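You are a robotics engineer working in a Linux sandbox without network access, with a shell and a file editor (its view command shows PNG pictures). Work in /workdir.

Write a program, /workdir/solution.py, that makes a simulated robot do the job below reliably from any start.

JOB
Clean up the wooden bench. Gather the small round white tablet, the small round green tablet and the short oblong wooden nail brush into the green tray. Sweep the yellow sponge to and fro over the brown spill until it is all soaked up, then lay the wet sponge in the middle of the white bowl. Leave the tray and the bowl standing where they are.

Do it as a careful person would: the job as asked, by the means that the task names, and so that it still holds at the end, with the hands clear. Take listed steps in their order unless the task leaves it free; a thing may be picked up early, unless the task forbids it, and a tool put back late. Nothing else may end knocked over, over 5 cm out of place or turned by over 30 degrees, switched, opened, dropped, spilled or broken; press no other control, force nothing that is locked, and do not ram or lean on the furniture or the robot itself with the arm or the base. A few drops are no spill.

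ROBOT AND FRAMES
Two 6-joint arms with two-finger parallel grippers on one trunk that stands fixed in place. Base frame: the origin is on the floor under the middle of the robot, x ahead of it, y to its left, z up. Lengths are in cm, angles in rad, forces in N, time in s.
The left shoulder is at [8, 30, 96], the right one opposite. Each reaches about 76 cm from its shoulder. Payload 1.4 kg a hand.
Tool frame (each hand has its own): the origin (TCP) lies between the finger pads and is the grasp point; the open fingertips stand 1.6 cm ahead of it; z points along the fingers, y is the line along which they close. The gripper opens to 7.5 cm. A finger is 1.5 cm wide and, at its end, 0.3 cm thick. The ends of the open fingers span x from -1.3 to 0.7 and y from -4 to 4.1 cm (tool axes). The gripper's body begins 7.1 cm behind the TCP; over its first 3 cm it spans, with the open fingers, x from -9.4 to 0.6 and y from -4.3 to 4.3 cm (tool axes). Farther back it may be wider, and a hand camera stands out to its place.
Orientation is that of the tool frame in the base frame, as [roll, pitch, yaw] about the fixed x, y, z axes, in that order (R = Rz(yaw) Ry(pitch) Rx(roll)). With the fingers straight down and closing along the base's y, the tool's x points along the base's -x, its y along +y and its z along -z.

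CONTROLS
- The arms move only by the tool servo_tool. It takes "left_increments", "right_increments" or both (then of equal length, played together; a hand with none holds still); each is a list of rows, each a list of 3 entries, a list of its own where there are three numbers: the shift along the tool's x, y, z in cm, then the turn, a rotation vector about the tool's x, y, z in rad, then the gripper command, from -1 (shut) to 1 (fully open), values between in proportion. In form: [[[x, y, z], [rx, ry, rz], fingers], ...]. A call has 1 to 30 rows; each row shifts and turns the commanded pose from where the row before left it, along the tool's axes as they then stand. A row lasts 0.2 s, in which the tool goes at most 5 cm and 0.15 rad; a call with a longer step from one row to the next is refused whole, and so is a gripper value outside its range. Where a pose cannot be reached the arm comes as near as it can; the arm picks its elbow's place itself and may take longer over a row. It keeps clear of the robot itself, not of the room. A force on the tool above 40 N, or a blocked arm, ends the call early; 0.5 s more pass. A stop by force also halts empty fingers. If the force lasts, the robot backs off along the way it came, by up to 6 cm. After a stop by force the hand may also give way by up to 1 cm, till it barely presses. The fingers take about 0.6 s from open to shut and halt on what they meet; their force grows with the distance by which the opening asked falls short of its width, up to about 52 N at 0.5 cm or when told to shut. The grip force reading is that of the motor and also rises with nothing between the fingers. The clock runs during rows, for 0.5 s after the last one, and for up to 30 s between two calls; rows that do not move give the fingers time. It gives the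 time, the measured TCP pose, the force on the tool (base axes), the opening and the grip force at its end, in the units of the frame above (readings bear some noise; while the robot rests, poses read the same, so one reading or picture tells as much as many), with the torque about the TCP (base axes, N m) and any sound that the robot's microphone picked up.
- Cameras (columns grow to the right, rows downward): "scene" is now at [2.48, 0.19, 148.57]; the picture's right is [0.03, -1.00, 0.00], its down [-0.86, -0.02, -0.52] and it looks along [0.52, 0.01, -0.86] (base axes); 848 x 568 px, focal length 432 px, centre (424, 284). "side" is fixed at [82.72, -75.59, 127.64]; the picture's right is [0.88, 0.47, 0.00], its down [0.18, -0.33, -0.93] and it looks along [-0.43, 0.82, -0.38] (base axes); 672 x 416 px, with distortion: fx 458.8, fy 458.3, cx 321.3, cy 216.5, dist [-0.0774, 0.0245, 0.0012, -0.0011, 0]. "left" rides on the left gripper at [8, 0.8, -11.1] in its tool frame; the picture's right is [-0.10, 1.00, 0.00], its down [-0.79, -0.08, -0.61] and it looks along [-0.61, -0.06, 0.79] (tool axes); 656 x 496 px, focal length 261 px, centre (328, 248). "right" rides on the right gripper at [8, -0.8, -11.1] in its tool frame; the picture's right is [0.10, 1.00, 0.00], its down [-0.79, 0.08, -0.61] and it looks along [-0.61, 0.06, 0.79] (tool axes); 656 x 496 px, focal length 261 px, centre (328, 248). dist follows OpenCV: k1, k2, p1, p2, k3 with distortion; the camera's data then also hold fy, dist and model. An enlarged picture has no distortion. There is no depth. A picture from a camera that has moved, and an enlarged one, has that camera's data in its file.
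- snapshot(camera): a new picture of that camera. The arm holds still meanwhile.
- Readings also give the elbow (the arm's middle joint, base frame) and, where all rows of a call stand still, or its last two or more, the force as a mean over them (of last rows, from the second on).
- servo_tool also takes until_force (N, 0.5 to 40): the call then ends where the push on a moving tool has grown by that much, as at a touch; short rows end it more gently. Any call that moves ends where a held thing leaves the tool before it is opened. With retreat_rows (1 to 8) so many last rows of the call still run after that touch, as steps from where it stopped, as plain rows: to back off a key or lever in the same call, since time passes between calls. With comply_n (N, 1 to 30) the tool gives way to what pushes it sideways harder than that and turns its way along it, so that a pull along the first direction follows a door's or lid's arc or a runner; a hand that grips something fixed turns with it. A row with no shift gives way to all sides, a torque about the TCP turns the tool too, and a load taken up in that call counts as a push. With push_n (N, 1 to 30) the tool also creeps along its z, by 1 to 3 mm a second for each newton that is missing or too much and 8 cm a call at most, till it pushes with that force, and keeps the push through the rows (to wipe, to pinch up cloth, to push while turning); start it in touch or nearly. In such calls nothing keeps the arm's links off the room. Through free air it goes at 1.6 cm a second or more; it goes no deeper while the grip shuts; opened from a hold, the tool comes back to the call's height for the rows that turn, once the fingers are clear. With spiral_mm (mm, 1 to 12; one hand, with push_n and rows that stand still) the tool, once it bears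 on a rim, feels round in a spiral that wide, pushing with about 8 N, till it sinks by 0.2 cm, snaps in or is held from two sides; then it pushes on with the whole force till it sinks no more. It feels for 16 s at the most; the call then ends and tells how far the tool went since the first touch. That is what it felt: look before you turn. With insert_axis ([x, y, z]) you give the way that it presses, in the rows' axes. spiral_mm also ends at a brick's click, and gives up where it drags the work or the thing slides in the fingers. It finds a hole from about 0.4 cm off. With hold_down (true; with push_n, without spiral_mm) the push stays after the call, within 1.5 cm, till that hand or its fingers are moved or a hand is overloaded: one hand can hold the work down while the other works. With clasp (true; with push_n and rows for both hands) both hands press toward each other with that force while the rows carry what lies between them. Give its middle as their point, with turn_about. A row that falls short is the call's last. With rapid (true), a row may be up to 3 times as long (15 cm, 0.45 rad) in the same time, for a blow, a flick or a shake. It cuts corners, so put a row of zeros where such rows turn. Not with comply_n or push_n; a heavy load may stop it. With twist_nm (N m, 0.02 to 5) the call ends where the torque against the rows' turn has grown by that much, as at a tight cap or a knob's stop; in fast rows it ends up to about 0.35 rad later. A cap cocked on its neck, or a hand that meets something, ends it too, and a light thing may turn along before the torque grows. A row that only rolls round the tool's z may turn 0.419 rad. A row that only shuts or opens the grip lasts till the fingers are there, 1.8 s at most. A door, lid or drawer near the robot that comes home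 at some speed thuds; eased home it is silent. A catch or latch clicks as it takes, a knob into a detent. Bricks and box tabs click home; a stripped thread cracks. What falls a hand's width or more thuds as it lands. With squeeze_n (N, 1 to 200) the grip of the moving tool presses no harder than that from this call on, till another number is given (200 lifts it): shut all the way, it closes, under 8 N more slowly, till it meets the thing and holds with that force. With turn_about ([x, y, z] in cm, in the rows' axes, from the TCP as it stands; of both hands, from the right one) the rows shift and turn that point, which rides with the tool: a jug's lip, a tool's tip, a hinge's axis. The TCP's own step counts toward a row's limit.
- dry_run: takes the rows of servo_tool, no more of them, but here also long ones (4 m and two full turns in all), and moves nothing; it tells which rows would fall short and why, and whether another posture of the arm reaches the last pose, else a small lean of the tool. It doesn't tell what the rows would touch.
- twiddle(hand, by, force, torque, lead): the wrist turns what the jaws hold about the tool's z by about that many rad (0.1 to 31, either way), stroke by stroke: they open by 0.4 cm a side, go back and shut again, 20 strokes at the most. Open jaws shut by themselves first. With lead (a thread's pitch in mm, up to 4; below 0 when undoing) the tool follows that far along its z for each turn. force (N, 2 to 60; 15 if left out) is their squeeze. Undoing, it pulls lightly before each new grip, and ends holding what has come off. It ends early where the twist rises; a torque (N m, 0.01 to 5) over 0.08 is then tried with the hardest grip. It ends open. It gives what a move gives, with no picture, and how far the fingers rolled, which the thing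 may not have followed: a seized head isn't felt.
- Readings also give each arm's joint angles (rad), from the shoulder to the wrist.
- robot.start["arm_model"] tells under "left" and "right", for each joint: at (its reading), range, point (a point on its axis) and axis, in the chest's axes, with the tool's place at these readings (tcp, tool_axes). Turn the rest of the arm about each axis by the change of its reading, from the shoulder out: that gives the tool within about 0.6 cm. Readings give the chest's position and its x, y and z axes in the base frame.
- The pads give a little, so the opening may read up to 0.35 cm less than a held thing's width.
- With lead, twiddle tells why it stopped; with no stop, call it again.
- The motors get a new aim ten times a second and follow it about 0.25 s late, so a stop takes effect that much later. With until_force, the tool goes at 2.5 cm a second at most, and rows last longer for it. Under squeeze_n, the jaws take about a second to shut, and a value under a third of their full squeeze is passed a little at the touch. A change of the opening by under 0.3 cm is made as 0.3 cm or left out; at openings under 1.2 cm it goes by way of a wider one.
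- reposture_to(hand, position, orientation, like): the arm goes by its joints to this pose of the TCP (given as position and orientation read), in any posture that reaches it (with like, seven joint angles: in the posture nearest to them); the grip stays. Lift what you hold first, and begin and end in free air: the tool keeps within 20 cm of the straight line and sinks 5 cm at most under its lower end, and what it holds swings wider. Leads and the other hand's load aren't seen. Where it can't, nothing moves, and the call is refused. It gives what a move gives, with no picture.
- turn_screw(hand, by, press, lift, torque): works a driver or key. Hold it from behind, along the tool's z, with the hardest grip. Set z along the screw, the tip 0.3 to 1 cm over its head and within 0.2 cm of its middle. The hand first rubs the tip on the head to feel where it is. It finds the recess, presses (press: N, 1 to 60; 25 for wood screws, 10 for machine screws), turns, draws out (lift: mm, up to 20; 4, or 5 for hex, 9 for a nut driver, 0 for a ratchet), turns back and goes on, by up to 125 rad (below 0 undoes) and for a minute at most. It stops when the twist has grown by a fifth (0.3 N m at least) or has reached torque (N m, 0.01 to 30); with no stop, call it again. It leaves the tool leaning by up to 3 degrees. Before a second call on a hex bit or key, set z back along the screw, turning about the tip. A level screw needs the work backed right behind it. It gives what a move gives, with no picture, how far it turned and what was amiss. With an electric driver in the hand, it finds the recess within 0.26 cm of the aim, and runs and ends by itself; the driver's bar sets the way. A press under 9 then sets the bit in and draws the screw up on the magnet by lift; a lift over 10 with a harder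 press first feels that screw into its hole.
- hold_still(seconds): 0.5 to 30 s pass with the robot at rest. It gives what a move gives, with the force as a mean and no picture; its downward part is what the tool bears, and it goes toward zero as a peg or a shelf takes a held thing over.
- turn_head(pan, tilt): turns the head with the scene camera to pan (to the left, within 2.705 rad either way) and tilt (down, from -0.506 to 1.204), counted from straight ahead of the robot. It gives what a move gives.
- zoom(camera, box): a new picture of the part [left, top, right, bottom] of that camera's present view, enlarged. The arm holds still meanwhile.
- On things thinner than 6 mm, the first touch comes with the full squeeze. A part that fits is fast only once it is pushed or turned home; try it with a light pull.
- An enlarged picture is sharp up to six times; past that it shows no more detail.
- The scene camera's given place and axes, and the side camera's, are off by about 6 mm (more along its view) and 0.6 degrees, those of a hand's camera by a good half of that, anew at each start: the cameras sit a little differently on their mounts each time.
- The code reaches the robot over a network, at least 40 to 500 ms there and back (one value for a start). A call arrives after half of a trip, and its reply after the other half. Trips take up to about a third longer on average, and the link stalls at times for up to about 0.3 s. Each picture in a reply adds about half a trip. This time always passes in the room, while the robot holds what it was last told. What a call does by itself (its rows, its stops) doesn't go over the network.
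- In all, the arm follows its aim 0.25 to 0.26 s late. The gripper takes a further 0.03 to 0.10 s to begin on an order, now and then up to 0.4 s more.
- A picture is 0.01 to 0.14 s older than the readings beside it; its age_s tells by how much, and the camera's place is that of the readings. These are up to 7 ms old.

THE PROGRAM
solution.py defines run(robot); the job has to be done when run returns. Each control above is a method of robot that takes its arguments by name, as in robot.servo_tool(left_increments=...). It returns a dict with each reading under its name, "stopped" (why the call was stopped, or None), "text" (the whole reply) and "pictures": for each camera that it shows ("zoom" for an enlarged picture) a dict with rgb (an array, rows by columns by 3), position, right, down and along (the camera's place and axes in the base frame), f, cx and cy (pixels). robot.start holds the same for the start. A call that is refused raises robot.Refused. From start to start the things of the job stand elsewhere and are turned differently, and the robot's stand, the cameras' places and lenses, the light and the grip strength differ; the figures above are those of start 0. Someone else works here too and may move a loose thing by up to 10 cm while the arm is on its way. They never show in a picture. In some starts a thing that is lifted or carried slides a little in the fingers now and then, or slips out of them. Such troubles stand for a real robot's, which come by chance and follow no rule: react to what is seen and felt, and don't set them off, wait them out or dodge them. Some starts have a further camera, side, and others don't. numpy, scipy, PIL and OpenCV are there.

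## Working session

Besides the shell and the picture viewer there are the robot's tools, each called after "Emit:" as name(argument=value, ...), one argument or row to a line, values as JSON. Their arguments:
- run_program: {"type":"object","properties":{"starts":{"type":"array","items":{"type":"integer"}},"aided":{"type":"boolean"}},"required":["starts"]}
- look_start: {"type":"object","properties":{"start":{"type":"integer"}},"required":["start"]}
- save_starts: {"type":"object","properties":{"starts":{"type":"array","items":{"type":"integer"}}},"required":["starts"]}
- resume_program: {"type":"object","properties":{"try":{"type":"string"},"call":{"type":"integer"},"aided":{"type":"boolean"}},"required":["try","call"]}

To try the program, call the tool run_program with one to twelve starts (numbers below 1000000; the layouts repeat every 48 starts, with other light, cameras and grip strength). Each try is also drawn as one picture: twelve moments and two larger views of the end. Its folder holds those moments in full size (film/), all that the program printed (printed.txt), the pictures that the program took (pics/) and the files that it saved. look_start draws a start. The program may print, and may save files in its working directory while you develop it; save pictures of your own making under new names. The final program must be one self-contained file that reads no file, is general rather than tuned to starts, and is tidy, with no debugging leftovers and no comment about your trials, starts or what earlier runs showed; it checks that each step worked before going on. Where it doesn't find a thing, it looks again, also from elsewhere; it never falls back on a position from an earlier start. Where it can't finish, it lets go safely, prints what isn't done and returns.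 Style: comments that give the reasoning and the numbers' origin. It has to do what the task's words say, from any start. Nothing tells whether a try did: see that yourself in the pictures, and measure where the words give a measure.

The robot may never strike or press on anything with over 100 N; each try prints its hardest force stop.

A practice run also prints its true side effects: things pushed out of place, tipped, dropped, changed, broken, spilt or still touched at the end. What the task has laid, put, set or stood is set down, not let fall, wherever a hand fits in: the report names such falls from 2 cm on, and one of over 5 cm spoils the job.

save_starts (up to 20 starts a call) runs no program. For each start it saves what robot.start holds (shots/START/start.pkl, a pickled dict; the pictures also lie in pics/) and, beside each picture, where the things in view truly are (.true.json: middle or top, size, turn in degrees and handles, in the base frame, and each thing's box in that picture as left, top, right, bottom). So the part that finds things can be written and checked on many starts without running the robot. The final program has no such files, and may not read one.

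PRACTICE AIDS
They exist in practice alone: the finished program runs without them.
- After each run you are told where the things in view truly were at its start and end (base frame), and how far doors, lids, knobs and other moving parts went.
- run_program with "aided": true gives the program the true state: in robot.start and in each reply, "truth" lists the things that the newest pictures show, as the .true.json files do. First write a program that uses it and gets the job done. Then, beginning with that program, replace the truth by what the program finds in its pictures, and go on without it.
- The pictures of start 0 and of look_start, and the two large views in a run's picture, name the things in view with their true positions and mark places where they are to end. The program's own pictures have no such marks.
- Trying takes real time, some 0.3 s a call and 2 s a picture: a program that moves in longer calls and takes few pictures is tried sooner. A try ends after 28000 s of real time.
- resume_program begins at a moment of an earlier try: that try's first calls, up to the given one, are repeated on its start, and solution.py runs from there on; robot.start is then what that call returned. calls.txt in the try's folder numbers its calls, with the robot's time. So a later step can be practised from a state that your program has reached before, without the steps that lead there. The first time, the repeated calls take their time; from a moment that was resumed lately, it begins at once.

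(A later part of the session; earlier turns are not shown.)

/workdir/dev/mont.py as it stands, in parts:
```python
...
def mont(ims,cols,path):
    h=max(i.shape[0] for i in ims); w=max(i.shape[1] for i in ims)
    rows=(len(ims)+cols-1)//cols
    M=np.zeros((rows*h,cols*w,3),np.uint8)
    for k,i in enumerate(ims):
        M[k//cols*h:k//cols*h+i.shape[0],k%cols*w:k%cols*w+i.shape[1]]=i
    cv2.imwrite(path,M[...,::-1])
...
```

Emit:
run_program(
  starts=[2,7,9,13,15,17,18],
  aided=true,
)

```text
start 2: the program ran to its end; ended at 128 s after 90 calls; force stops 0; side effects: none; picture: runs/005_start2/film.png
truly, at the start (base frame, cm): descaling tablet middle [41.2, -7.8, 86.6], turned 69.0 degrees; peg tray top [52.7, 32.8, 86.4], turned 99.0 degrees; toilet tablet middle [60.1, -4.6, 86.6], turned -101.0 degrees; nail brush middle [51.6, -1.1, 87.7], turned 113.0 degrees; cleaning sponge middle [57.0, -25.0, 87.7]; manicure bowl top [54.7, -39.4, 86.4], turned 160.0 degrees; manicure bowl middle [54.7, -39.4, 88.3], turned 160.0 degrees; peg tray middle [52.7, 32.8, 89.0], turned 99.0 degrees; right bench top drawer middle [58.8, -23.0, 73.6], slid to 0.0 (shut 0.0, open 34.3); right bench second drawer middle [58.7, -23.0, 59.3], slid to 0.0 (shut 0.0, open 34.3); curd soap bar middle [79.5, -37.0, 87.3], turned -86.0 degrees; face cloth middle [78.3, -14.2, 86.3], its own corners [[67.6, -4.5, 86.5], [68.4, -24.2, 86.3], [88.3, -23.5, 86.3], [87.5, -3.8, 86.4]], 100% lying open; bench cupboard right door middle [41.9, 22.1, 45.8], turned to 0.0 degrees (shut 0.0, open 100.0)
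truly, at the end (base frame, cm): descaling tablet middle [54.8, 27.2, 87.0], turned 109.0 degrees; peg tray top [53.2, 33.1, 86.4], turned 98.0 degrees; toilet tablet middle [52.4, 38.7, 87.0], turned -39.0 degrees; nail brush middle [54.5, 32.8, 88.1], turned -180.0 degrees; cleaning sponge middle [54.7, -39.4, 88.8]; manicure bowl top [54.7, -39.4, 86.4], turned 160.0 degrees; peg tray middle [53.2, 33.1, 89.0], turned 98.0 degrees; manicure bowl middle [54.7, -39.4, 88.3], turned 160.0 degrees
truly, parts that move: right bench top drawer slides from 0 (shut) to 343 (open) mm: 0 at the start, 0 to 0 on the way, 0 at the end; right bench second drawer slides from 0 (shut) to 343 (open) mm: 0 at the start, 0 to 0 on the way, 0 at the end; bench cupboard right door turns from 0 (shut) to 100 (open) degrees: 0 at the start, 0 to 0 on the way, 0 at the end; wax warmer dial turns from 0 (shut) to 180 (open) degrees: 0 at the start, 0 to 0 on the way, 0 at the end

start 7: the program ran to its end; ended at 124 s after 94 calls; force stops 0; side effects: none; picture: runs/005_start7/film.png
truly, at the start (base frame, cm): descaling tablet middle [37.1, -3.1, 86.6], turned -143.0 degrees; toilet tablet middle [38.1, 7.1, 86.6], turned -172.0 degrees; nail brush middle [52.4, 0.1, 87.7], turned -9.0 degrees; cleaning sponge middle [52.0, -20.0, 87.7]; manicure bowl top [50.2, -35.5, 86.4], turned -90.0 degrees; manicure bowl middle [50.2, -35.5, 88.3], turned -90.0 degrees; peg tray middle [45.8, 39.5, 89.0], turned 126.0 degrees; right bench top drawer middle [53.8, -18.0, 73.6], slid to 0.0 (shut 0.0, open 34.3); right bench second drawer middle [53.7, -18.0, 59.3], slid to 0.0 (shut 0.0, open 34.3); wax spatula middle [70.0, 23.5, 86.1], turned -94.0 degrees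; bench cupboard right door middle [36.9, 27.1, 45.8], turned to 0.0 degrees (shut 0.0, open 100.0); rinsing beaker middle [71.0, 38.0, 91.0], turned -90.0 degrees; blush brush middle [73.9, 15.6, 87.4], turned -85.0 degrees; curd soap bar middle [74.5, -32.0, 87.3], turned -86.0 degrees
truly, at the end (base frame, cm): descaling tablet middle [42.1, 44.8, 87.0], turned -88.0 degrees; peg tray top [45.7, 39.7, 86.4], turned 126.0 degrees; toilet tablet middle [48.3, 33.9, 87.0], turned -111.0 degrees; nail brush middle [46.6, 40.2, 88.1], turned 16.0 degrees; cleaning sponge middle [50.2, -35.4, 88.8]; manicure bowl top [50.2, -35.5, 86.4], turned -90.0 degrees; peg tray middle [45.7, 39.7, 89.0], turned 126.0 degrees; manicure bowl middle [50.2, -35.5, 88.3], turned -90.0 degrees
truly, parts that move: right bench top drawer slides from 0 (shut) to 343 (open) mm: 0 at the start, 0 to 0 on the way, 0 at the end; right bench second drawer slides from 0 (shut) to 343 (open) mm: 0 at the start, 0 to 0 on the way, 0 at the end; bench cupboard right door turns from 0 (shut) to 100 (open) degrees: 0 at the start, 0 to 0 on the way, 0 at the end; hair dryer slide switch slides from 0 (shut) to 24 (open) mm: 0 at the start, 0 to 0 on the way, 0 at the end

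start 9: the program ran to its end; ended at 137 s after 95 calls; force stops 0; side effects: none; picture: runs/005_start9/film.png
truly, at the start (base frame, cm): descaling tablet middle [43.7, -6.3, 86.6], turned -30.0 degrees; peg tray top [54.7, 26.6, 86.4], turned 86.0 degrees; toilet tablet middle [65.1, 5.5, 86.6], turned 121.0 degrees; nail brush middle [49.2, 4.8, 87.7], turned -30.0 degrees; cleaning sponge middle [57.0, -20.0, 87.7]; manicure bowl top [45.6, -35.6, 86.4], turned -105.0 degrees; manicure bowl middle [45.6, -35.6, 88.3], turned -105.0 degrees; peg tray middle [54.7, 26.6, 89.0], turned 86.0 degrees; right bench top drawer middle [58.8, -18.0, 73.6], slid to 0.0 (shut 0.0, open 34.3); right bench second drawer middle [58.7, -18.0, 59.3], slid to 0.0 (shut 0.0, open 34.3); bench cupboard right door middle [41.9, 27.1, 45.8], turned to 0.0 degrees (shut 0.0, open 100.0); wax spatula middle [75.0, 23.5, 86.1], turned -94.0 degrees
truly, at the end (base frame, cm): descaling tablet middle [55.5, 32.9, 87.0], turned 17.0 degrees; peg tray top [54.8, 26.6, 86.4], turned 86.0 degrees; toilet tablet middle [54.2, 20.8, 87.0], turned 154.0 degrees; nail brush middle [54.8, 26.7, 88.1], turned -3.0 degrees; cleaning sponge middle [45.6, -35.7, 88.8]; manicure bowl top [45.6, -35.6, 86.4], turned -105.0 degrees; manicure bowl middle [45.6, -35.6, 88.3], turned -105.0 degrees; peg tray middle [54.8, 26.6, 89.0], turned 86.0 degrees
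truly, parts that move: right bench top drawer slides from 0 (shut) to 343 (open) mm: 0 at the start, 0 to 0 on the way, 0 at the end; right bench second drawer slides from 0 (shut) to 343 (open) mm: 0 at the start, 0 to 0 on the way, 0 at the end; bench cupboard right door turns from 0 (shut) to 100 (open) degrees: 0 at the start, 0 to 0 on the way, 0 at the end; wax warmer dial turns from 0 (shut) to 180 (open) degrees: 0 at the start, 0 to 0 on the way, 0 at the end; brush washer button button slides from 0 (shut) to 3 (open) mm: -0 at the start, -0 to -0 on the way, -0 at the end

start 13: the program crashed; ended at 121 s after 84 calls; force stops 0; side effects: yellow sponge is still touched; picture: runs/005_start13/film.png
truly, at the start (base frame, cm): descaling tablet middle [49.9, -3.5, 86.6], turned -6.0 degrees; peg tray top [52.7, 25.6, 86.4], turned -91.0 degrees; toilet tablet middle [67.9, 12.0, 86.6], turned 156.0 degrees; nail brush middle [46.7, 3.2, 87.7], turned 14.0 degrees; cleaning sponge middle [57.0, -25.0, 87.7]; manicure bowl top [61.4, -38.3, 86.4], turned 94.0 degrees; peg tray middle [52.7, 25.6, 89.0], turned -91.0 degrees; manicure bowl middle [61.4, -38.3, 88.3], turned 94.0 degrees; right bench top drawer middle [58.8, -23.0, 73.6], slid to 0.0 (shut 0.0, open 34.3); right bench second drawer middle [58.7, -23.0, 59.3], slid to 0.0 (shut 0.0, open 34.3); curd soap bar middle [79.5, -37.0, 87.3], turned -86.0 degrees; face cloth middle [78.3, -14.2, 86.3], its own corners [[67.6, -4.5, 86.5], [68.4, -24.2, 86.3], [88.3, -23.5, 86.3], [87.5, -3.8, 86.4]], 100% lying open; bench cupboard right door middle [41.9, 22.1, 45.8], turned to 0.0 degrees (shut 0.0, open 100.0)
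truly, at the end (base frame, cm): descaling tablet middle [52.5, 31.7, 87.0], turned 33.0 degrees; peg tray top [52.5, 25.7, 86.4], turned -92.0 degrees; toilet tablet middle [52.3, 19.6, 87.0], turned -150.0 degrees; nail brush middle [52.5, 25.5, 88.1], turned 0.0 degrees; cleaning sponge middle [56.8, -25.2, 94.1]; manicure bowl top [61.4, -38.3, 86.4], turned 94.0 degrees; manicure bowl middle [61.4, -38.3, 88.3], turned 94.0 degrees; right bench top drawer middle [58.8, -23.0, 73.6], slid to 0.0 (shut 0.0, open 34.3); face cloth middle [78.3, -14.2, 86.3], its own corners [[67.6, -4.5, 86.5], [68.4, -24.2, 86.3], [88.3, -23.5, 86.3], [87.5, -3.8, 86.4]], 100% lying open; curd soap bar middle [79.5, -37.0, 87.3], turned -86.0 degrees; powder brush middle [79.0, 2.4, 87.4], turned -85.0 degrees; right bench second drawer middle [58.7, -23.0, 59.3], slid to 0.0 (shut 0.0, open 34.3); hair dryer middle [95.9, -33.2, 89.6], turned -90.0 degrees; blush brush middle [78.9, 10.6, 87.4], turned -85.0 degrees; peg tray middle [52.5, 25.7, 89.0], turned -92.0 degrees
truly, parts that move: right bench top drawer slides from 0 (shut) to 343 (open) mm: 0 at the start, 0 to 0 on the way, 0 at the end; right bench second drawer slides from 0 (shut) to 343 (open) mm: 0 at the start, 0 to 0 on the way, 0 at the end; bench cupboard right door turns from 0 (shut) to 100 (open) degrees: 0 at the start, 0 to 0 on the way, 0 at the end; wax warmer dial turns from 0 (shut) to 180 (open) degrees: 0 at the start, 0 to 0 on the way, 0 at the end; brush washer button button slides from 0 (shut) to 3 (open) mm: -0 at the start, -0 to -0 on the way, -0 at the end
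Traceback (most recent call last):
  File "solution.py", line 513, in run
    a.rise(94.5); pic('held '+k,a); b=T[BOWL]
                                      ~^^^^^^
KeyError: 'bowl'

start 15: the program ran to its end; ended at 127 s after 95 calls; force stops 0; side effects: none; picture: runs/005_start15/film.png
truly, at the start (base frame, cm): descaling tablet middle [46.9, 12.1, 86.6], turned -14.0 degrees; peg tray top [50.2, 38.6, 86.4], turned -79.0 degrees; toilet tablet middle [63.5, -5.4, 86.6], turned 119.0 degrees; nail brush middle [43.9, 4.1, 87.7], turned 136.0 degrees; cleaning sponge middle [57.0, -20.0, 87.7]; manicure bowl top [55.2, -35.7, 86.4], turned -117.0 degrees; manicure bowl middle [55.2, -35.7, 88.3], turned -117.0 degrees; peg tray middle [50.2, 38.6, 89.0], turned -79.0 degrees; right bench top drawer middle [58.8, -18.0, 73.6], slid to 0.0 (shut 0.0, open 34.3); right bench second drawer middle [58.7, -18.0, 59.3], slid to 0.0 (shut 0.0, open 34.3); curd soap bar middle [79.5, -32.0, 87.3], turned -86.0 degrees; face cloth middle [78.3, -9.2, 86.3], its own corners [[67.6, 0.5, 86.5], [68.4, -19.2, 86.3], [88.3, -18.5, 86.3], [87.5, 1.2, 86.4]], 100% lying open; bench cupboard right door middle [41.9, 27.1, 45.8], turned to 0.0 degrees (shut 0.0, open 100.0); wax spatula middle [75.0, 23.5, 86.1], turned -94.0 degrees
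truly, at the end (base frame, cm): descaling tablet middle [51.4, 32.7, 87.0], turned 10.0 degrees; peg tray top [50.3, 38.7, 86.4], turned -80.0 degrees; toilet tablet middle [50.2, 44.9, 87.0], turned 170.0 degrees; nail brush middle [50.4, 38.6, 88.1], turned -164.0 degrees; cleaning sponge middle [55.2, -35.6, 88.8]; manicure bowl top [55.2, -35.7, 86.4], turned -117.0 degrees; peg tray middle [50.3, 38.7, 89.0], turned -80.0 degrees; manicure bowl middle [55.2, -35.7, 88.3], turned -117.0 degrees
truly, parts that move: right bench top drawer slides from 0 (shut) to 343 (open) mm: 0 at the start, 0 to 0 on the way, 0 at the end; right bench second drawer slides from 0 (shut) to 343 (open) mm: 0 at the start, 0 to 0 on the way, 0 at the end; bench cupboard right door turns from 0 (shut) to 100 (open) degrees: 0 at the start, 0 to 0 on the way, 0 at the end; brush washer button button slides from 0 (shut) to 3 (open) mm: -0 at the start, -0 to -0 on the way, -0 at the end

start 17: the program ran to its end; ended at 133 s after 93 calls; force stops 0; side effects: none; picture: runs/005_start17/film.png
truly, at the start (base frame, cm): descaling tablet middle [45.0, 5.4, 86.6], turned -33.0 degrees; peg tray top [50.4, 33.6, 86.4], turned -77.0 degrees; toilet tablet middle [66.1, 5.8, 86.6], turned 165.0 degrees; nail brush middle [47.8, 12.7, 87.7], turned 8.0 degrees; cleaning sponge middle [57.0, -20.0, 87.7]; manicure bowl top [53.5, -35.7, 86.4], turned 126.0 degrees; manicure bowl middle [53.5, -35.7, 88.3], turned 126.0 degrees; peg tray middle [50.4, 33.6, 89.0], turned -77.0 degrees; right bench top drawer middle [58.8, -18.0, 73.6], slid to 0.0 (shut 0.0, open 34.3); right bench second drawer middle [58.7, -18.0, 59.3], slid to 0.0 (shut 0.0, open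 34.3); curd soap bar middle [79.5, -32.0, 87.3], turned -86.0 degrees; face cloth middle [78.3, -9.2, 86.3], its own corners [[67.6, 0.5, 86.5], [68.4, -19.2, 86.3], [88.3, -18.5, 86.3], [87.5, 1.2, 86.4]], 100% lying open; bench cupboard right door middle [41.9, 27.1, 45.8], turned to 0.0 degrees (shut 0.0, open 100.0); wax spatula middle [75.0, 23.5, 86.1], turned -94.0 degrees
truly, at the end (base frame, cm): descaling tablet middle [49.2, 39.4, 87.0], turned -15.0 degrees; peg tray top [50.4, 33.6, 86.4], turned -77.0 degrees; toilet tablet middle [52.2, 27.8, 87.0], turned -148.0 degrees; nail brush middle [50.7, 33.6, 88.1], turned 1.0 degrees; cleaning sponge middle [53.5, -35.6, 88.8]; manicure bowl top [53.5, -35.7, 86.4], turned 126.0 degrees; peg tray middle [50.4, 33.6, 89.0], turned -77.0 degrees; manicure bowl middle [53.5, -35.7, 88.3], turned 126.0 degrees
truly, parts that move: right bench top drawer slides from 0 (shut) to 343 (open) mm: 0 at the start, 0 to 0 on the way, 0 at the end; right bench second drawer slides from 0 (shut) to 343 (open) mm: 0 at the start, 0 to 0 on the way, 0 at the end; bench cupboard right door turns from 0 (shut) to 100 (open) degrees: 0 at the start, 0 to 0 on the way, 0 at the end; brush washer button button slides from 0 (shut) to 3 (open) mm: -0 at the start, -0 to -0 on the way, -0 at the end; wax warmer dial turns from 0 (shut) to 180 (open) degrees: 0 at the start, 0 to 0 on the way, 0 at the end

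start 18: the program ran to its end; ended at 130 s after 93 calls; force stops 0; side effects: none; picture: runs/005_start18/film.png
truly, at the start (base frame, cm): descaling tablet middle [43.5, -8.5, 86.6], turned -98.0 degrees; peg tray top [49.3, 40.5, 86.4], turned 179.0 degrees; toilet tablet middle [64.6, -0.4, 86.6], turned -147.0 degrees; nail brush middle [42.8, 9.8, 87.7], turned -104.0 degrees; cleaning sponge middle [57.0, -20.0, 87.7]; peg tray middle [49.3, 40.5, 89.0], turned 179.0 degrees; manicure bowl middle [56.0, -36.0, 88.3], turned 39.0 degrees; right bench top drawer middle [58.8, -18.0, 73.6], slid to 0.0 (shut 0.0, open 34.3); wax spatula middle [75.0, 23.5, 86.1], turned -94.0 degrees; right bench second drawer middle [58.7, -18.0, 59.3], slid to 0.0 (shut 0.0, open 34.3); rinsing beaker middle [76.0, 38.0, 91.0], turned -90.0 degrees; curd soap bar middle [79.5, -32.0, 87.3], turned -86.0 degrees; blush brush middle [78.9, 15.6, 87.4], turned -85.0 degrees; measuring jug middle [74.6, 52.3, 92.0], turned -80.0 degrees; bench cupboard right door middle [41.9, 27.1, 45.8], turned to 0.0 degrees (shut 0.0, open 100.0); wax pot middle [84.2, 34.4, 89.8], turned -110.0 degrees
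truly, at the end (base frame, cm): descaling tablet middle [43.2, 40.5, 87.0], turned -39.0 degrees; peg tray top [49.3, 40.5, 86.4], turned 179.0 degrees; toilet tablet middle [55.9, 40.4, 87.0], turned -122.0 degrees; nail brush middle [49.6, 40.5, 88.1], turned 75.0 degrees; cleaning sponge middle [56.0, -35.8, 88.8]; manicure bowl top [56.0, -36.0, 86.4], turned 39.0 degrees; peg tray middle [49.3, 40.5, 89.0], turned 179.0 degrees; manicure bowl middle [56.0, -36.0, 88.3], turned 39.0 degrees
truly, parts that move: right bench top drawer slides from 0 (shut) to 343 (open) mm: 0 at the start, 0 to 0 on the way, 0 at the end; right bench second drawer slides from 0 (shut) to 343 (open) mm: 0 at the start, 0 to 0 on the way, 0 at the end; bench cupboard right door turns from 0 (shut) to 100 (open) degrees: 0 at the start, 0 to 0 on the way, 0 at the end; brush washer button button slides from 0 (shut) to 3 (open) mm: -0 at the start, -0 to -0 on the way, -0 at the end; wax warmer dial turns from 0 (shut) to 180 (open) degrees: 0 at the start, 0 to 0 on the way, 0 at the end
```

```bash
cd /workdir; for s in 2 13 15; do echo == $s; grep -E 'Plan|miss|^put|shut' runs/005_start$s/log.txt | sed 's/np.float64//g; s/array//g; s/Plan(point=//' | cut -c1-140 | grep -A4 -E 'green' ; done
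cat > dev/data.py <<'E'
import pickle,glob,json,cv2,numpy as np,os
def load(run):
    M=pickle.load(open(run+'/meta.pkl','rb')) if os.path.exists(run+'/meta.pkl') else None
    if M is None: return []
    F=[f for f in sorted(glob.glob(run+'/pics/*.png')) if not os.path.basename(f).startswith('000_')]
    assert len(F)==len(M),(len(F),len(M))
    for m,f in zip(M,F): m['file']=f
    return M
def pic(m):
    c={k:(np.array(v) if isinstance(v,list) else v) for k,v in json.load(open(m['file'][:-4]+'.json')).items()}
    c['rgb']=cv2.imread(m['file'])[...,::-1].copy(); return c
E
python3 - <<'E'
import sys,glob; sys.path.insert(0,'dev')
from data import *; from mont import mont
ims=[];ims2=[]
for r in sorted(glob.glob('runs/00[45]_*')):
    for m in load(r):
        if m['tag'] in('look nail brush','low nail brush'): ims.append(pic(m)['rgb'][20:330,130:530])
        if m['tag'] in('mid',): ims2.append(cv2.resize(pic(m)['rgb'],None,fx=.5,fy=.5,interpolation=cv2.INTER_AREA))
mont(ims[:12],4,'dev/a.png'); mont(ims2,4,'dev/b.png')
E
```

```text
== 2
green tablet ([60.1, -4.6, 86.8]), angles=([-35. ,  42.5,   0. ]), cost=(2.132749997963404), crowding=(0.0))
  miss [ 0.   -0.04  1.61]
shut left aim [60.11 -4.58 87.66] lag [ 0.07 -0.21  0.8 ] w 2.96
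put ([51.76, 38.73, 87.65]), angles=([30., 25.,  0.]), cost=(0.8167648891618192), crowding=(0.0))
put left aim [51.74 38.86 87.98] lag [ 0.33 -0.12  0.46] w 2.96
== 13
green tablet ([67.9, 12. , 86.8]), angles=([-25. ,  42.5,   0. ]), cost=(5.071480680518989), crowding=(0.6772560573583917))
  miss [ 0.33 -0.13  0.23]
shut left aim [67.96 11.81 85.61] lag [0.45 0.09 1.41] w 2.96
put ([52.6 , 19.6 , 87.65]), angles=([30., 25.,  0.]), cost=(0.8615161075230553), crowding=(0.0))
put left aim [52.5  19.61 87.59] lag [ 0.04 -0.    0.15] w 2.96
== 15
green tablet ([63.5, -5.4, 86.8]), angles=([-15. ,  47.5, -10. ]), cost=(8.832616199775417), crowding=(0.929325676231378))
  miss [ 0.01 -0.01  0.73]
shut left aim [63.45 -5.37 86.98] lag [ 0.1  -0.    0.66] w 2.96
put ([49.06, 44.49, 87.65]), angles=([ 30.,  30., -10.]), cost=(0.9793996278015211), crowding=(0.0))
put left aim [49.04 44.47 87.17] lag [0.6  0.24 0.78] w 2.96
```

View /workdir/dev/a.png

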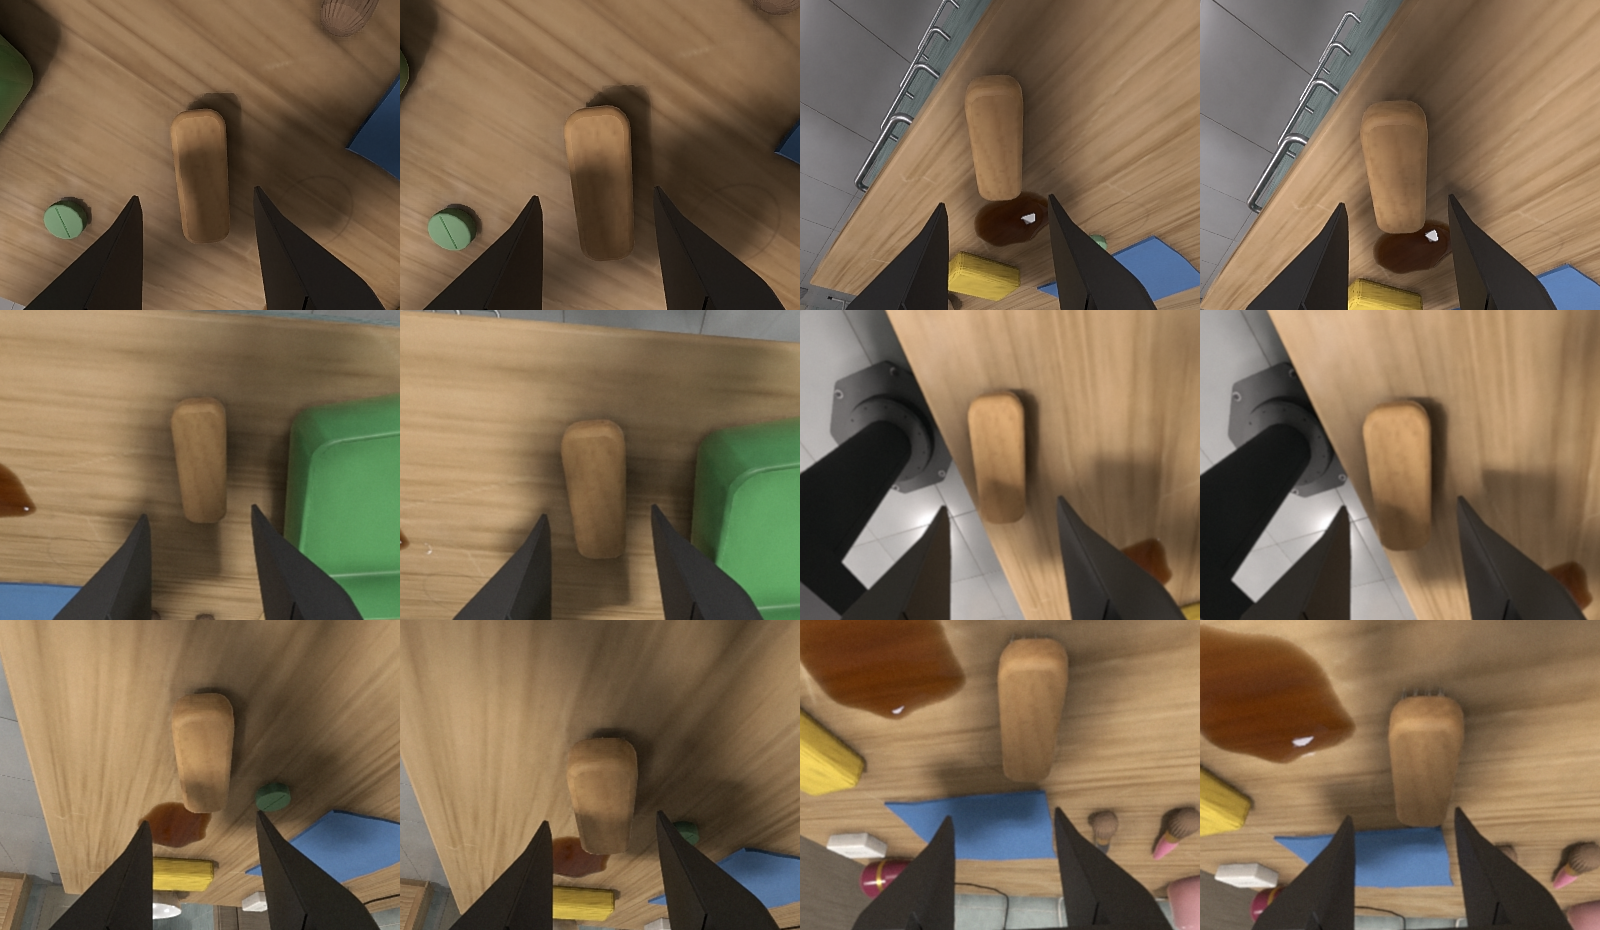

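View /workdir/dev/b.png

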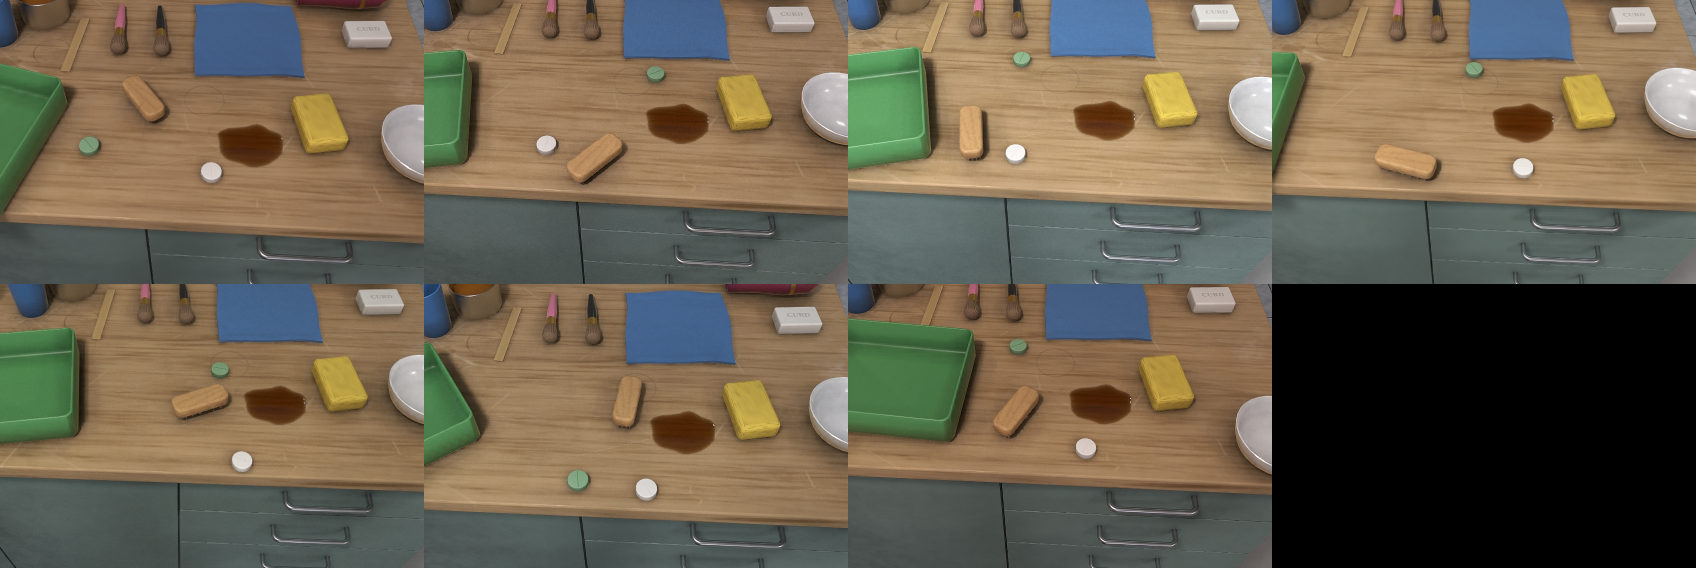

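```bash
cd /workdir; for r in runs/00[45]_*; do echo $r $(grep -E 'miss' $r/log.txt 2>/dev/null| tr -d '\n'); done;  grep -A6 '^green' runs/005_start2/log.txt | cut -c1-120
python3 - <<'E'
import sys,glob; sys.path.insert(0,'dev')
from data import *; from mont import mont
ims=[]
for r in ['runs/005_start2','runs/005_start15','runs/005_start18']:
    for m in load(r):
        if m['tag'] in('low white tablet','look green tablet','low green tablet','at green tablet','held green tablet'): ims.append(pic(m)['rgb'][60:280,170:490])
mont(ims,5,'dev/a.png')
ims=[]
for r in ['runs/005_start2','runs/005_start9']:
    for m in load(r):
        if m['tag'] in('over tray','left green tablet','over bowl'): ims.append(cv2.resize(pic(m)['rgb'],None,fx=.5,fy=.5,interpolation=cv2.INTER_AREA))
mont(ims,5,'dev/b.png')
E
```

```text
runs/004_start3
runs/005_start13 miss [-0.03 -0.04 0.49] miss [-0.1 0.06 -0.17] miss [ 0.33 -0.13 0.23] miss [ 0.01 -0.01 -0.01]
runs/005_start15 miss [ 0.19 -0.09 -0.03] miss [ 0.07 -0.01 0.09] miss [ 0.01 -0.01 0.73] miss [-0.01 0.06 -0.23]
runs/005_start17 miss [-0.03 -0.03 0.06] miss [-0.05 0.01 -0.35] miss [ 0.04 -0.09 0.51] miss [ 0.1 -0. -0.07]
runs/005_start18 miss [ 0.07 -0.17 0.37] miss [ 0.08 -0.08 0.07] miss [-0.2 -0.01 0.31] miss [ 0.09 0.03 -0.12]
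runs/005_start2 miss [-0.22 0.08 0.67] miss [ 0.16 -0.07 -0.05] miss [ 0. -0.04 1.61] miss [-0.06 -0.01 -0.04]
runs/005_start7 miss [ 0.02 -0.12 0.23] miss [-0.05 0.04 -0.05] miss [-0.09 0.07 0.06] miss [-0.17 0.02 -0.19]
runs/005_start9 miss [-0.11 0.19 0.4 ] miss [ 0.03 -0.03 0.31] miss [0.02 0.11 1.47] miss [0.06 0.08 0.04]
green tablet Plan(point=array([60.1, -4.6, 86.8]), angles=array([-35. ,  42.5,   0. ]), cost=np.float64(2.13274999796340
look left aim [60.1 -4.6 95. ] lag [-0.07  0.03  0.53] w 5.36
low left aim [60.11 -4.58 88.46] lag [-0.08 -0.07  0.56] w 5.36
True
down left aim [60.11 -4.58 87.66] lag [-0.01 -0.06  0.75] w 5.36
  miss [ 0.   -0.04  1.61]
shut left aim [60.11 -4.58 87.66] lag [ 0.07 -0.21  0.8 ] w 2.96
```

View /workdir/dev/a.png

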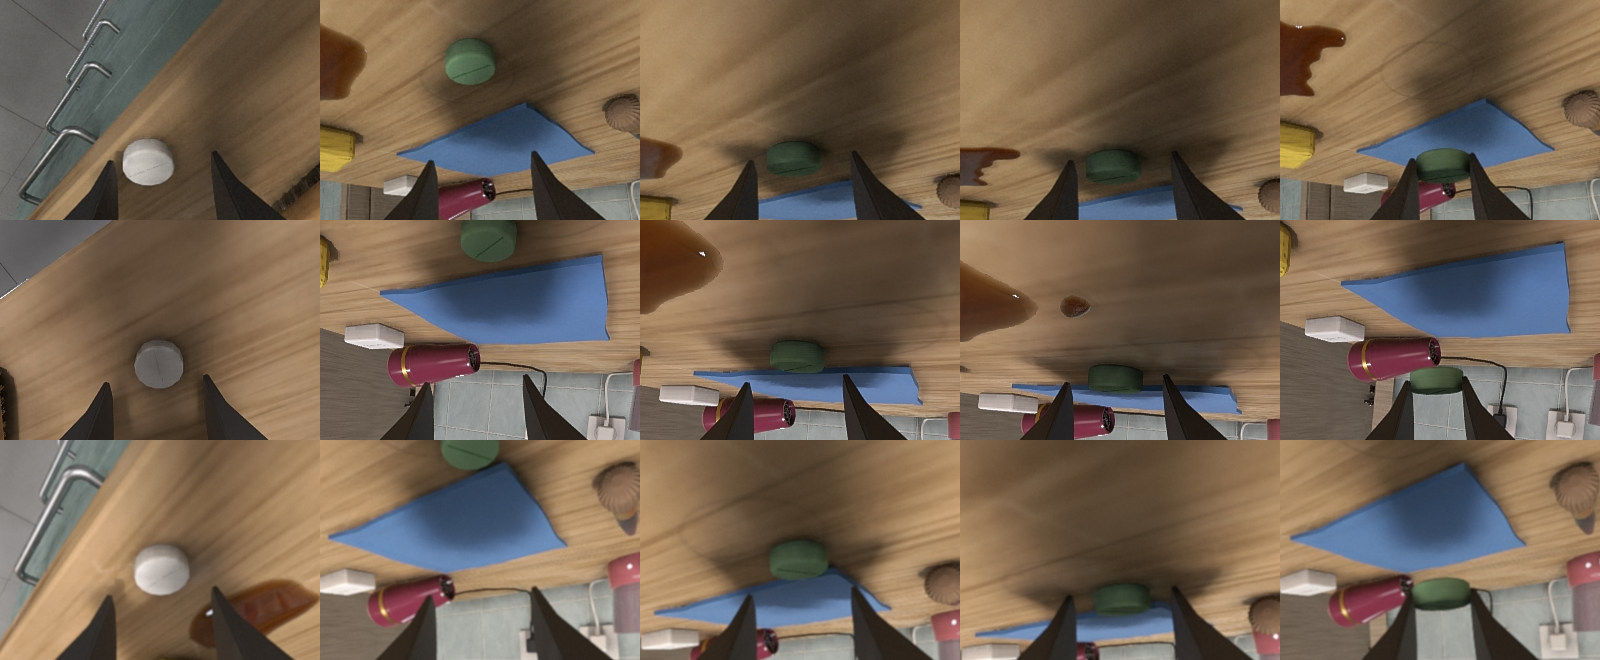

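View /workdir/dev/b.png

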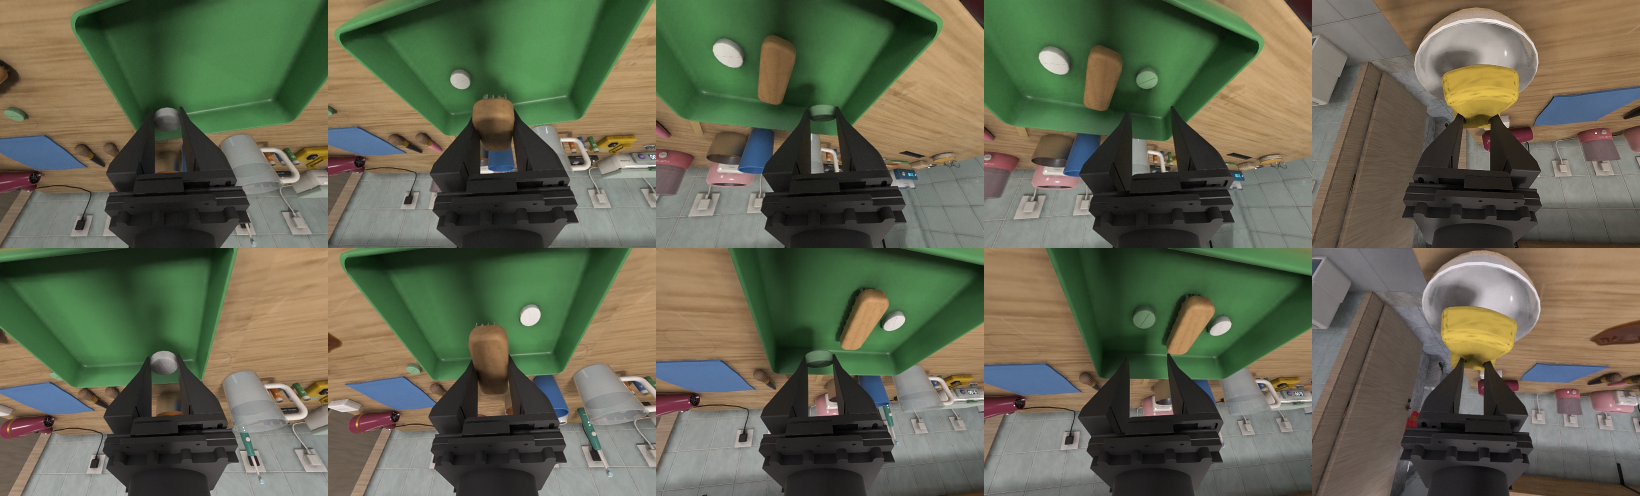

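```bash
cd /workdir && ls -la . src dev runs && cat src/a_head.py
```

```text
.:
total 60
drwxr-xr-x  8 agent agent  4096 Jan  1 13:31 .
drwxr-xr-x 22 root  root   4096 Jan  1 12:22 ..
drwxr-xr-x  2 agent agent  4096 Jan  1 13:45 dev
drwxr-xr-x  2 agent agent  4096 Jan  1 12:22 pics
drwxr-xr-x 12 agent agent  4096 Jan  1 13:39 runs
drwxr-xr-x 21 agent agent  4096 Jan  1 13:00 shots
-rw-r--r--  1 agent agent 24946 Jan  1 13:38 solution.py
drwxr-xr-x  2 agent agent  4096 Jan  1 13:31 src
drwxr-xr-x  3 agent agent  4096 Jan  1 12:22 start0

dev:
total 11608
drwxr-xr-x 2 agent agent    4096 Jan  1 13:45 .
drwxr-xr-x 8 agent agent    4096 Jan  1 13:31 ..
-rw-r--r-- 1 agent agent 1346264 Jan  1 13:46 a.png
-rw-r--r-- 1 agent agent 1165418 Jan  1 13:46 b.png
-rw-r--r-- 1 agent agent    1595 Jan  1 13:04 base.py
-rw-r--r-- 1 agent agent     566 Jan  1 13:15 chk.py
-rw-r--r-- 1 agent agent     557 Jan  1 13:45 data.py
-rw-r--r-- 1 agent agent    1550 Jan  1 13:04 e1.py
-rw-r--r-- 1 agent agent    2674 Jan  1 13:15 e2.py
-rw-r--r-- 1 agent agent    3438 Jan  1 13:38 e3.py
-rw-r--r-- 1 agent agent    2728 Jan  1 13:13 k2.py
-rw-r--r-- 1 agent agent    2515 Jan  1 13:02 kin.py
-rw-r--r-- 1 agent agent 3028718 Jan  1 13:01 m1.png
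-rw-r--r-- 1 agent agent 3136734 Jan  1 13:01 m2.png
-rw-r--r-- 1 agent agent 3144014 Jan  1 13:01 m3.png
-rw-r--r-- 1 agent agent     655 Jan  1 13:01 mont.py
-rw-r--r-- 1 agent agent    2118 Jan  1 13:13 plan.py
-rw-r--r-- 1 agent agent     420 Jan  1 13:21 show.py
-rw-r--r-- 1 agent agent     644 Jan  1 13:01 tr.py

runs:
total 48
drwxr-xr-x 12 agent agent 4096 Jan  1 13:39 .
drwxr-xr-x  8 agent agent 4096 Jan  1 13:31 ..
drwxr-xr-x  4 agent agent 4096 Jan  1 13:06 002_start0
drwxr-xr-x  4 agent agent 4096 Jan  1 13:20 003_start0
drwxr-xr-x  4 agent agent 4096 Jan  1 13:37 004_start3
drwxr-xr-x  4 agent agent 4096 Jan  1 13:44 005_start13
drwxr-xr-x  4 agent agent 4096 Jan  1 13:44 005_start15
drwxr-xr-x  4 agent agent 4096 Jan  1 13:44 005_start17
drwxr-xr-x  4 agent agent 4096 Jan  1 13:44 005_start18
drwxr-xr-x  4 agent agent 4096 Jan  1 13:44 005_start2
drwxr-xr-x  4 agent agent 4096 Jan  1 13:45 005_start7
drwxr-xr-x  4 agent agent 4096 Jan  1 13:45 005_start9

src:
total 40
drwxr-xr-x 2 agent agent  4096 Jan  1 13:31 .
drwxr-xr-x 8 agent agent  4096 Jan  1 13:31 ..
-rw-r--r-- 1 agent agent  4479 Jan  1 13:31 a_head.py
-rw-r--r-- 1 agent agent 12825 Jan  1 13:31 c_arm.py
-rw-r--r-- 1 agent agent  4204 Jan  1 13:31 d_plan.py
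"""Clean up the bench: tablets and nail brush into the tray, wipe the spill, sponge into the bowl.

The head camera finds the things to about a centimetre. The arms' readings are
off by millimetres and several degrees, so each grasp is aimed with the hand's
own camera, close up and relative to the fingertips. Heights are settled by
touch. Lengths are in cm, in the base frame unless said otherwise.
"""
from dataclasses import dataclass, replace

import cv2
import numpy as np
from scipy import ndimage
from scipy.spatial.transform import Rotation

BENCH_Z = 86.0                  # height of the bench top
TRAY_FLOOR = 0.4                # thickness of the tray's floor and walls, and of the bowl's floor
FULL_OPENING = 7.5
PINCH = np.array([0.0, 0.0, 1.0])   # tool frame: between the pads, 0.6 short of the fingertips
UP = np.array([0.0, 0.0, 1.0])

WHITE, GREEN, BRUSH = "white tablet", "green tablet", "nail brush"
SPONGE, TRAY, BOWL = "sponge", "tray", "bowl"
LITTER = (WHITE, GREEN, BRUSH)


class Trouble(Exception):
    """A step did not work out; the caller clears the hand, looks again and retries."""


def turn_z(degrees):
    """Rotation matrices about the vertical."""
    return Rotation.from_rotvec(np.multiply.outer(np.radians(degrees), UP)).as_matrix()


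def grid(*axes):
    """All combinations of the given values, one per row."""
    return np.stack(np.meshgrid(*axes, indexing="ij"), -1).reshape(-1, len(axes))


def ramp(x, zero, one):
    """0 at `zero`, 1 at `one`, linear between and clipped beyond."""
    return np.clip((x - zero) / (one - zero), 0.0, 1.0)


# ---------------------------------------------------------------- the things

def rounded_hull(length, width, corner, layers):
    """Points on a body with a rounded rectangular plan; a layer is (height, inset)."""
    angle = np.radians(np.arange(5, 360, 10))
    ring = np.c_[np.cos(angle), np.sin(angle)]
    core = np.sign(ring) * [length / 2 - corner, width / 2 - corner]
    return np.vstack([np.c_[core + ring * (corner - inset), np.full(len(ring), height)]
                      for height, inset in layers])


@dataclass(frozen=True)
class Shape:
    size: tuple         # length, width, height
    corner: float       # corner radius in plan
    layers: tuple       # profile of the part that has the thing's colour

    @property
    def round(self):
        return self.size[0] == self.size[1]

    @property
    def hull(self):
        return rounded_hull(self.size[0], self.size[1], self.corner, self.layers)


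# The things' measures. The brush's wooden back starts above its bristles.
TABLET = Shape((3.0, 3.0, 1.2), 1.5, ((0.0, 0.1), (0.1, 0.0), (1.1, 0.0), (1.2, 0.1)))
SHAPES = {
    WHITE: TABLET,
    GREEN: TABLET,
    BRUSH: Shape((9.5, 3.6, 3.4), 1.1, ((1.5, 0.3), (1.9, 0.0), (2.9, 0.0), (3.4, 0.4))),
    SPONGE: Shape((9.5, 6.0, 3.4), 0.6, ((0.0, 0.4), (0.4, 0.0), (3.0, 0.0), (3.4, 0.4))),
    TRAY: Shape((26.0, 20.0, 6.0), 1.5, ((0.0, 0.3), (6.0, 0.0))),
    BOWL: Shape((14.0, 14.0, 4.6), 7.0, ((0.0, 3.2), (1.0, 1.8), (2.5, 0.7), (4.6, 0.0))),
}


@dataclass(frozen=True)
class Thing:
    kind: str
    foot: np.ndarray    # middle of its underside
    yaw: float = 0.0    # of its long side, degrees
    match: float = 1.0  # how well its outline agreed with the picture, 0 to 1

    @property
    def shape(self):
        return SHAPES[self.kind]

    def hull(self):
        return self.foot + self.shape.hull @ turn_z(self.yaw).T

    def local(self, points):
        return (points - self.foot) @ turn_z(self.yaw)

    def beyond(self, points):
        """How far points lie outside the thing's plan (negative inside)."""
        size, corner = self.shape.size, self.shape.corner
        q = np.abs(self.local(points)[..., :2]) - (np.array(size[:2]) / 2 - corner)
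        return np.linalg.norm(np.maximum(q, 0), axis=-1) + np.minimum(q.max(-1), 0) - corner

    def distance(self, points):
        """From points to the thing; of the tray only the walls count."""
        aside = self.beyond(points)
        if self.kind == TRAY:
            aside = np.abs(aside + TRAY_FLOOR / 2) - TRAY_FLOOR / 2
        above = points[..., 2] - self.foot[2] - self.shape.size[2]
        return (np.hypot(np.maximum(aside, 0), np.maximum(above, 0))
                + np.minimum(np.maximum(aside, above), 0))

    def covers(self, other):
        """Whether the other thing's middle lies within this one's rim."""
        return bool(self.beyond(other.foot) < -0.5)
```

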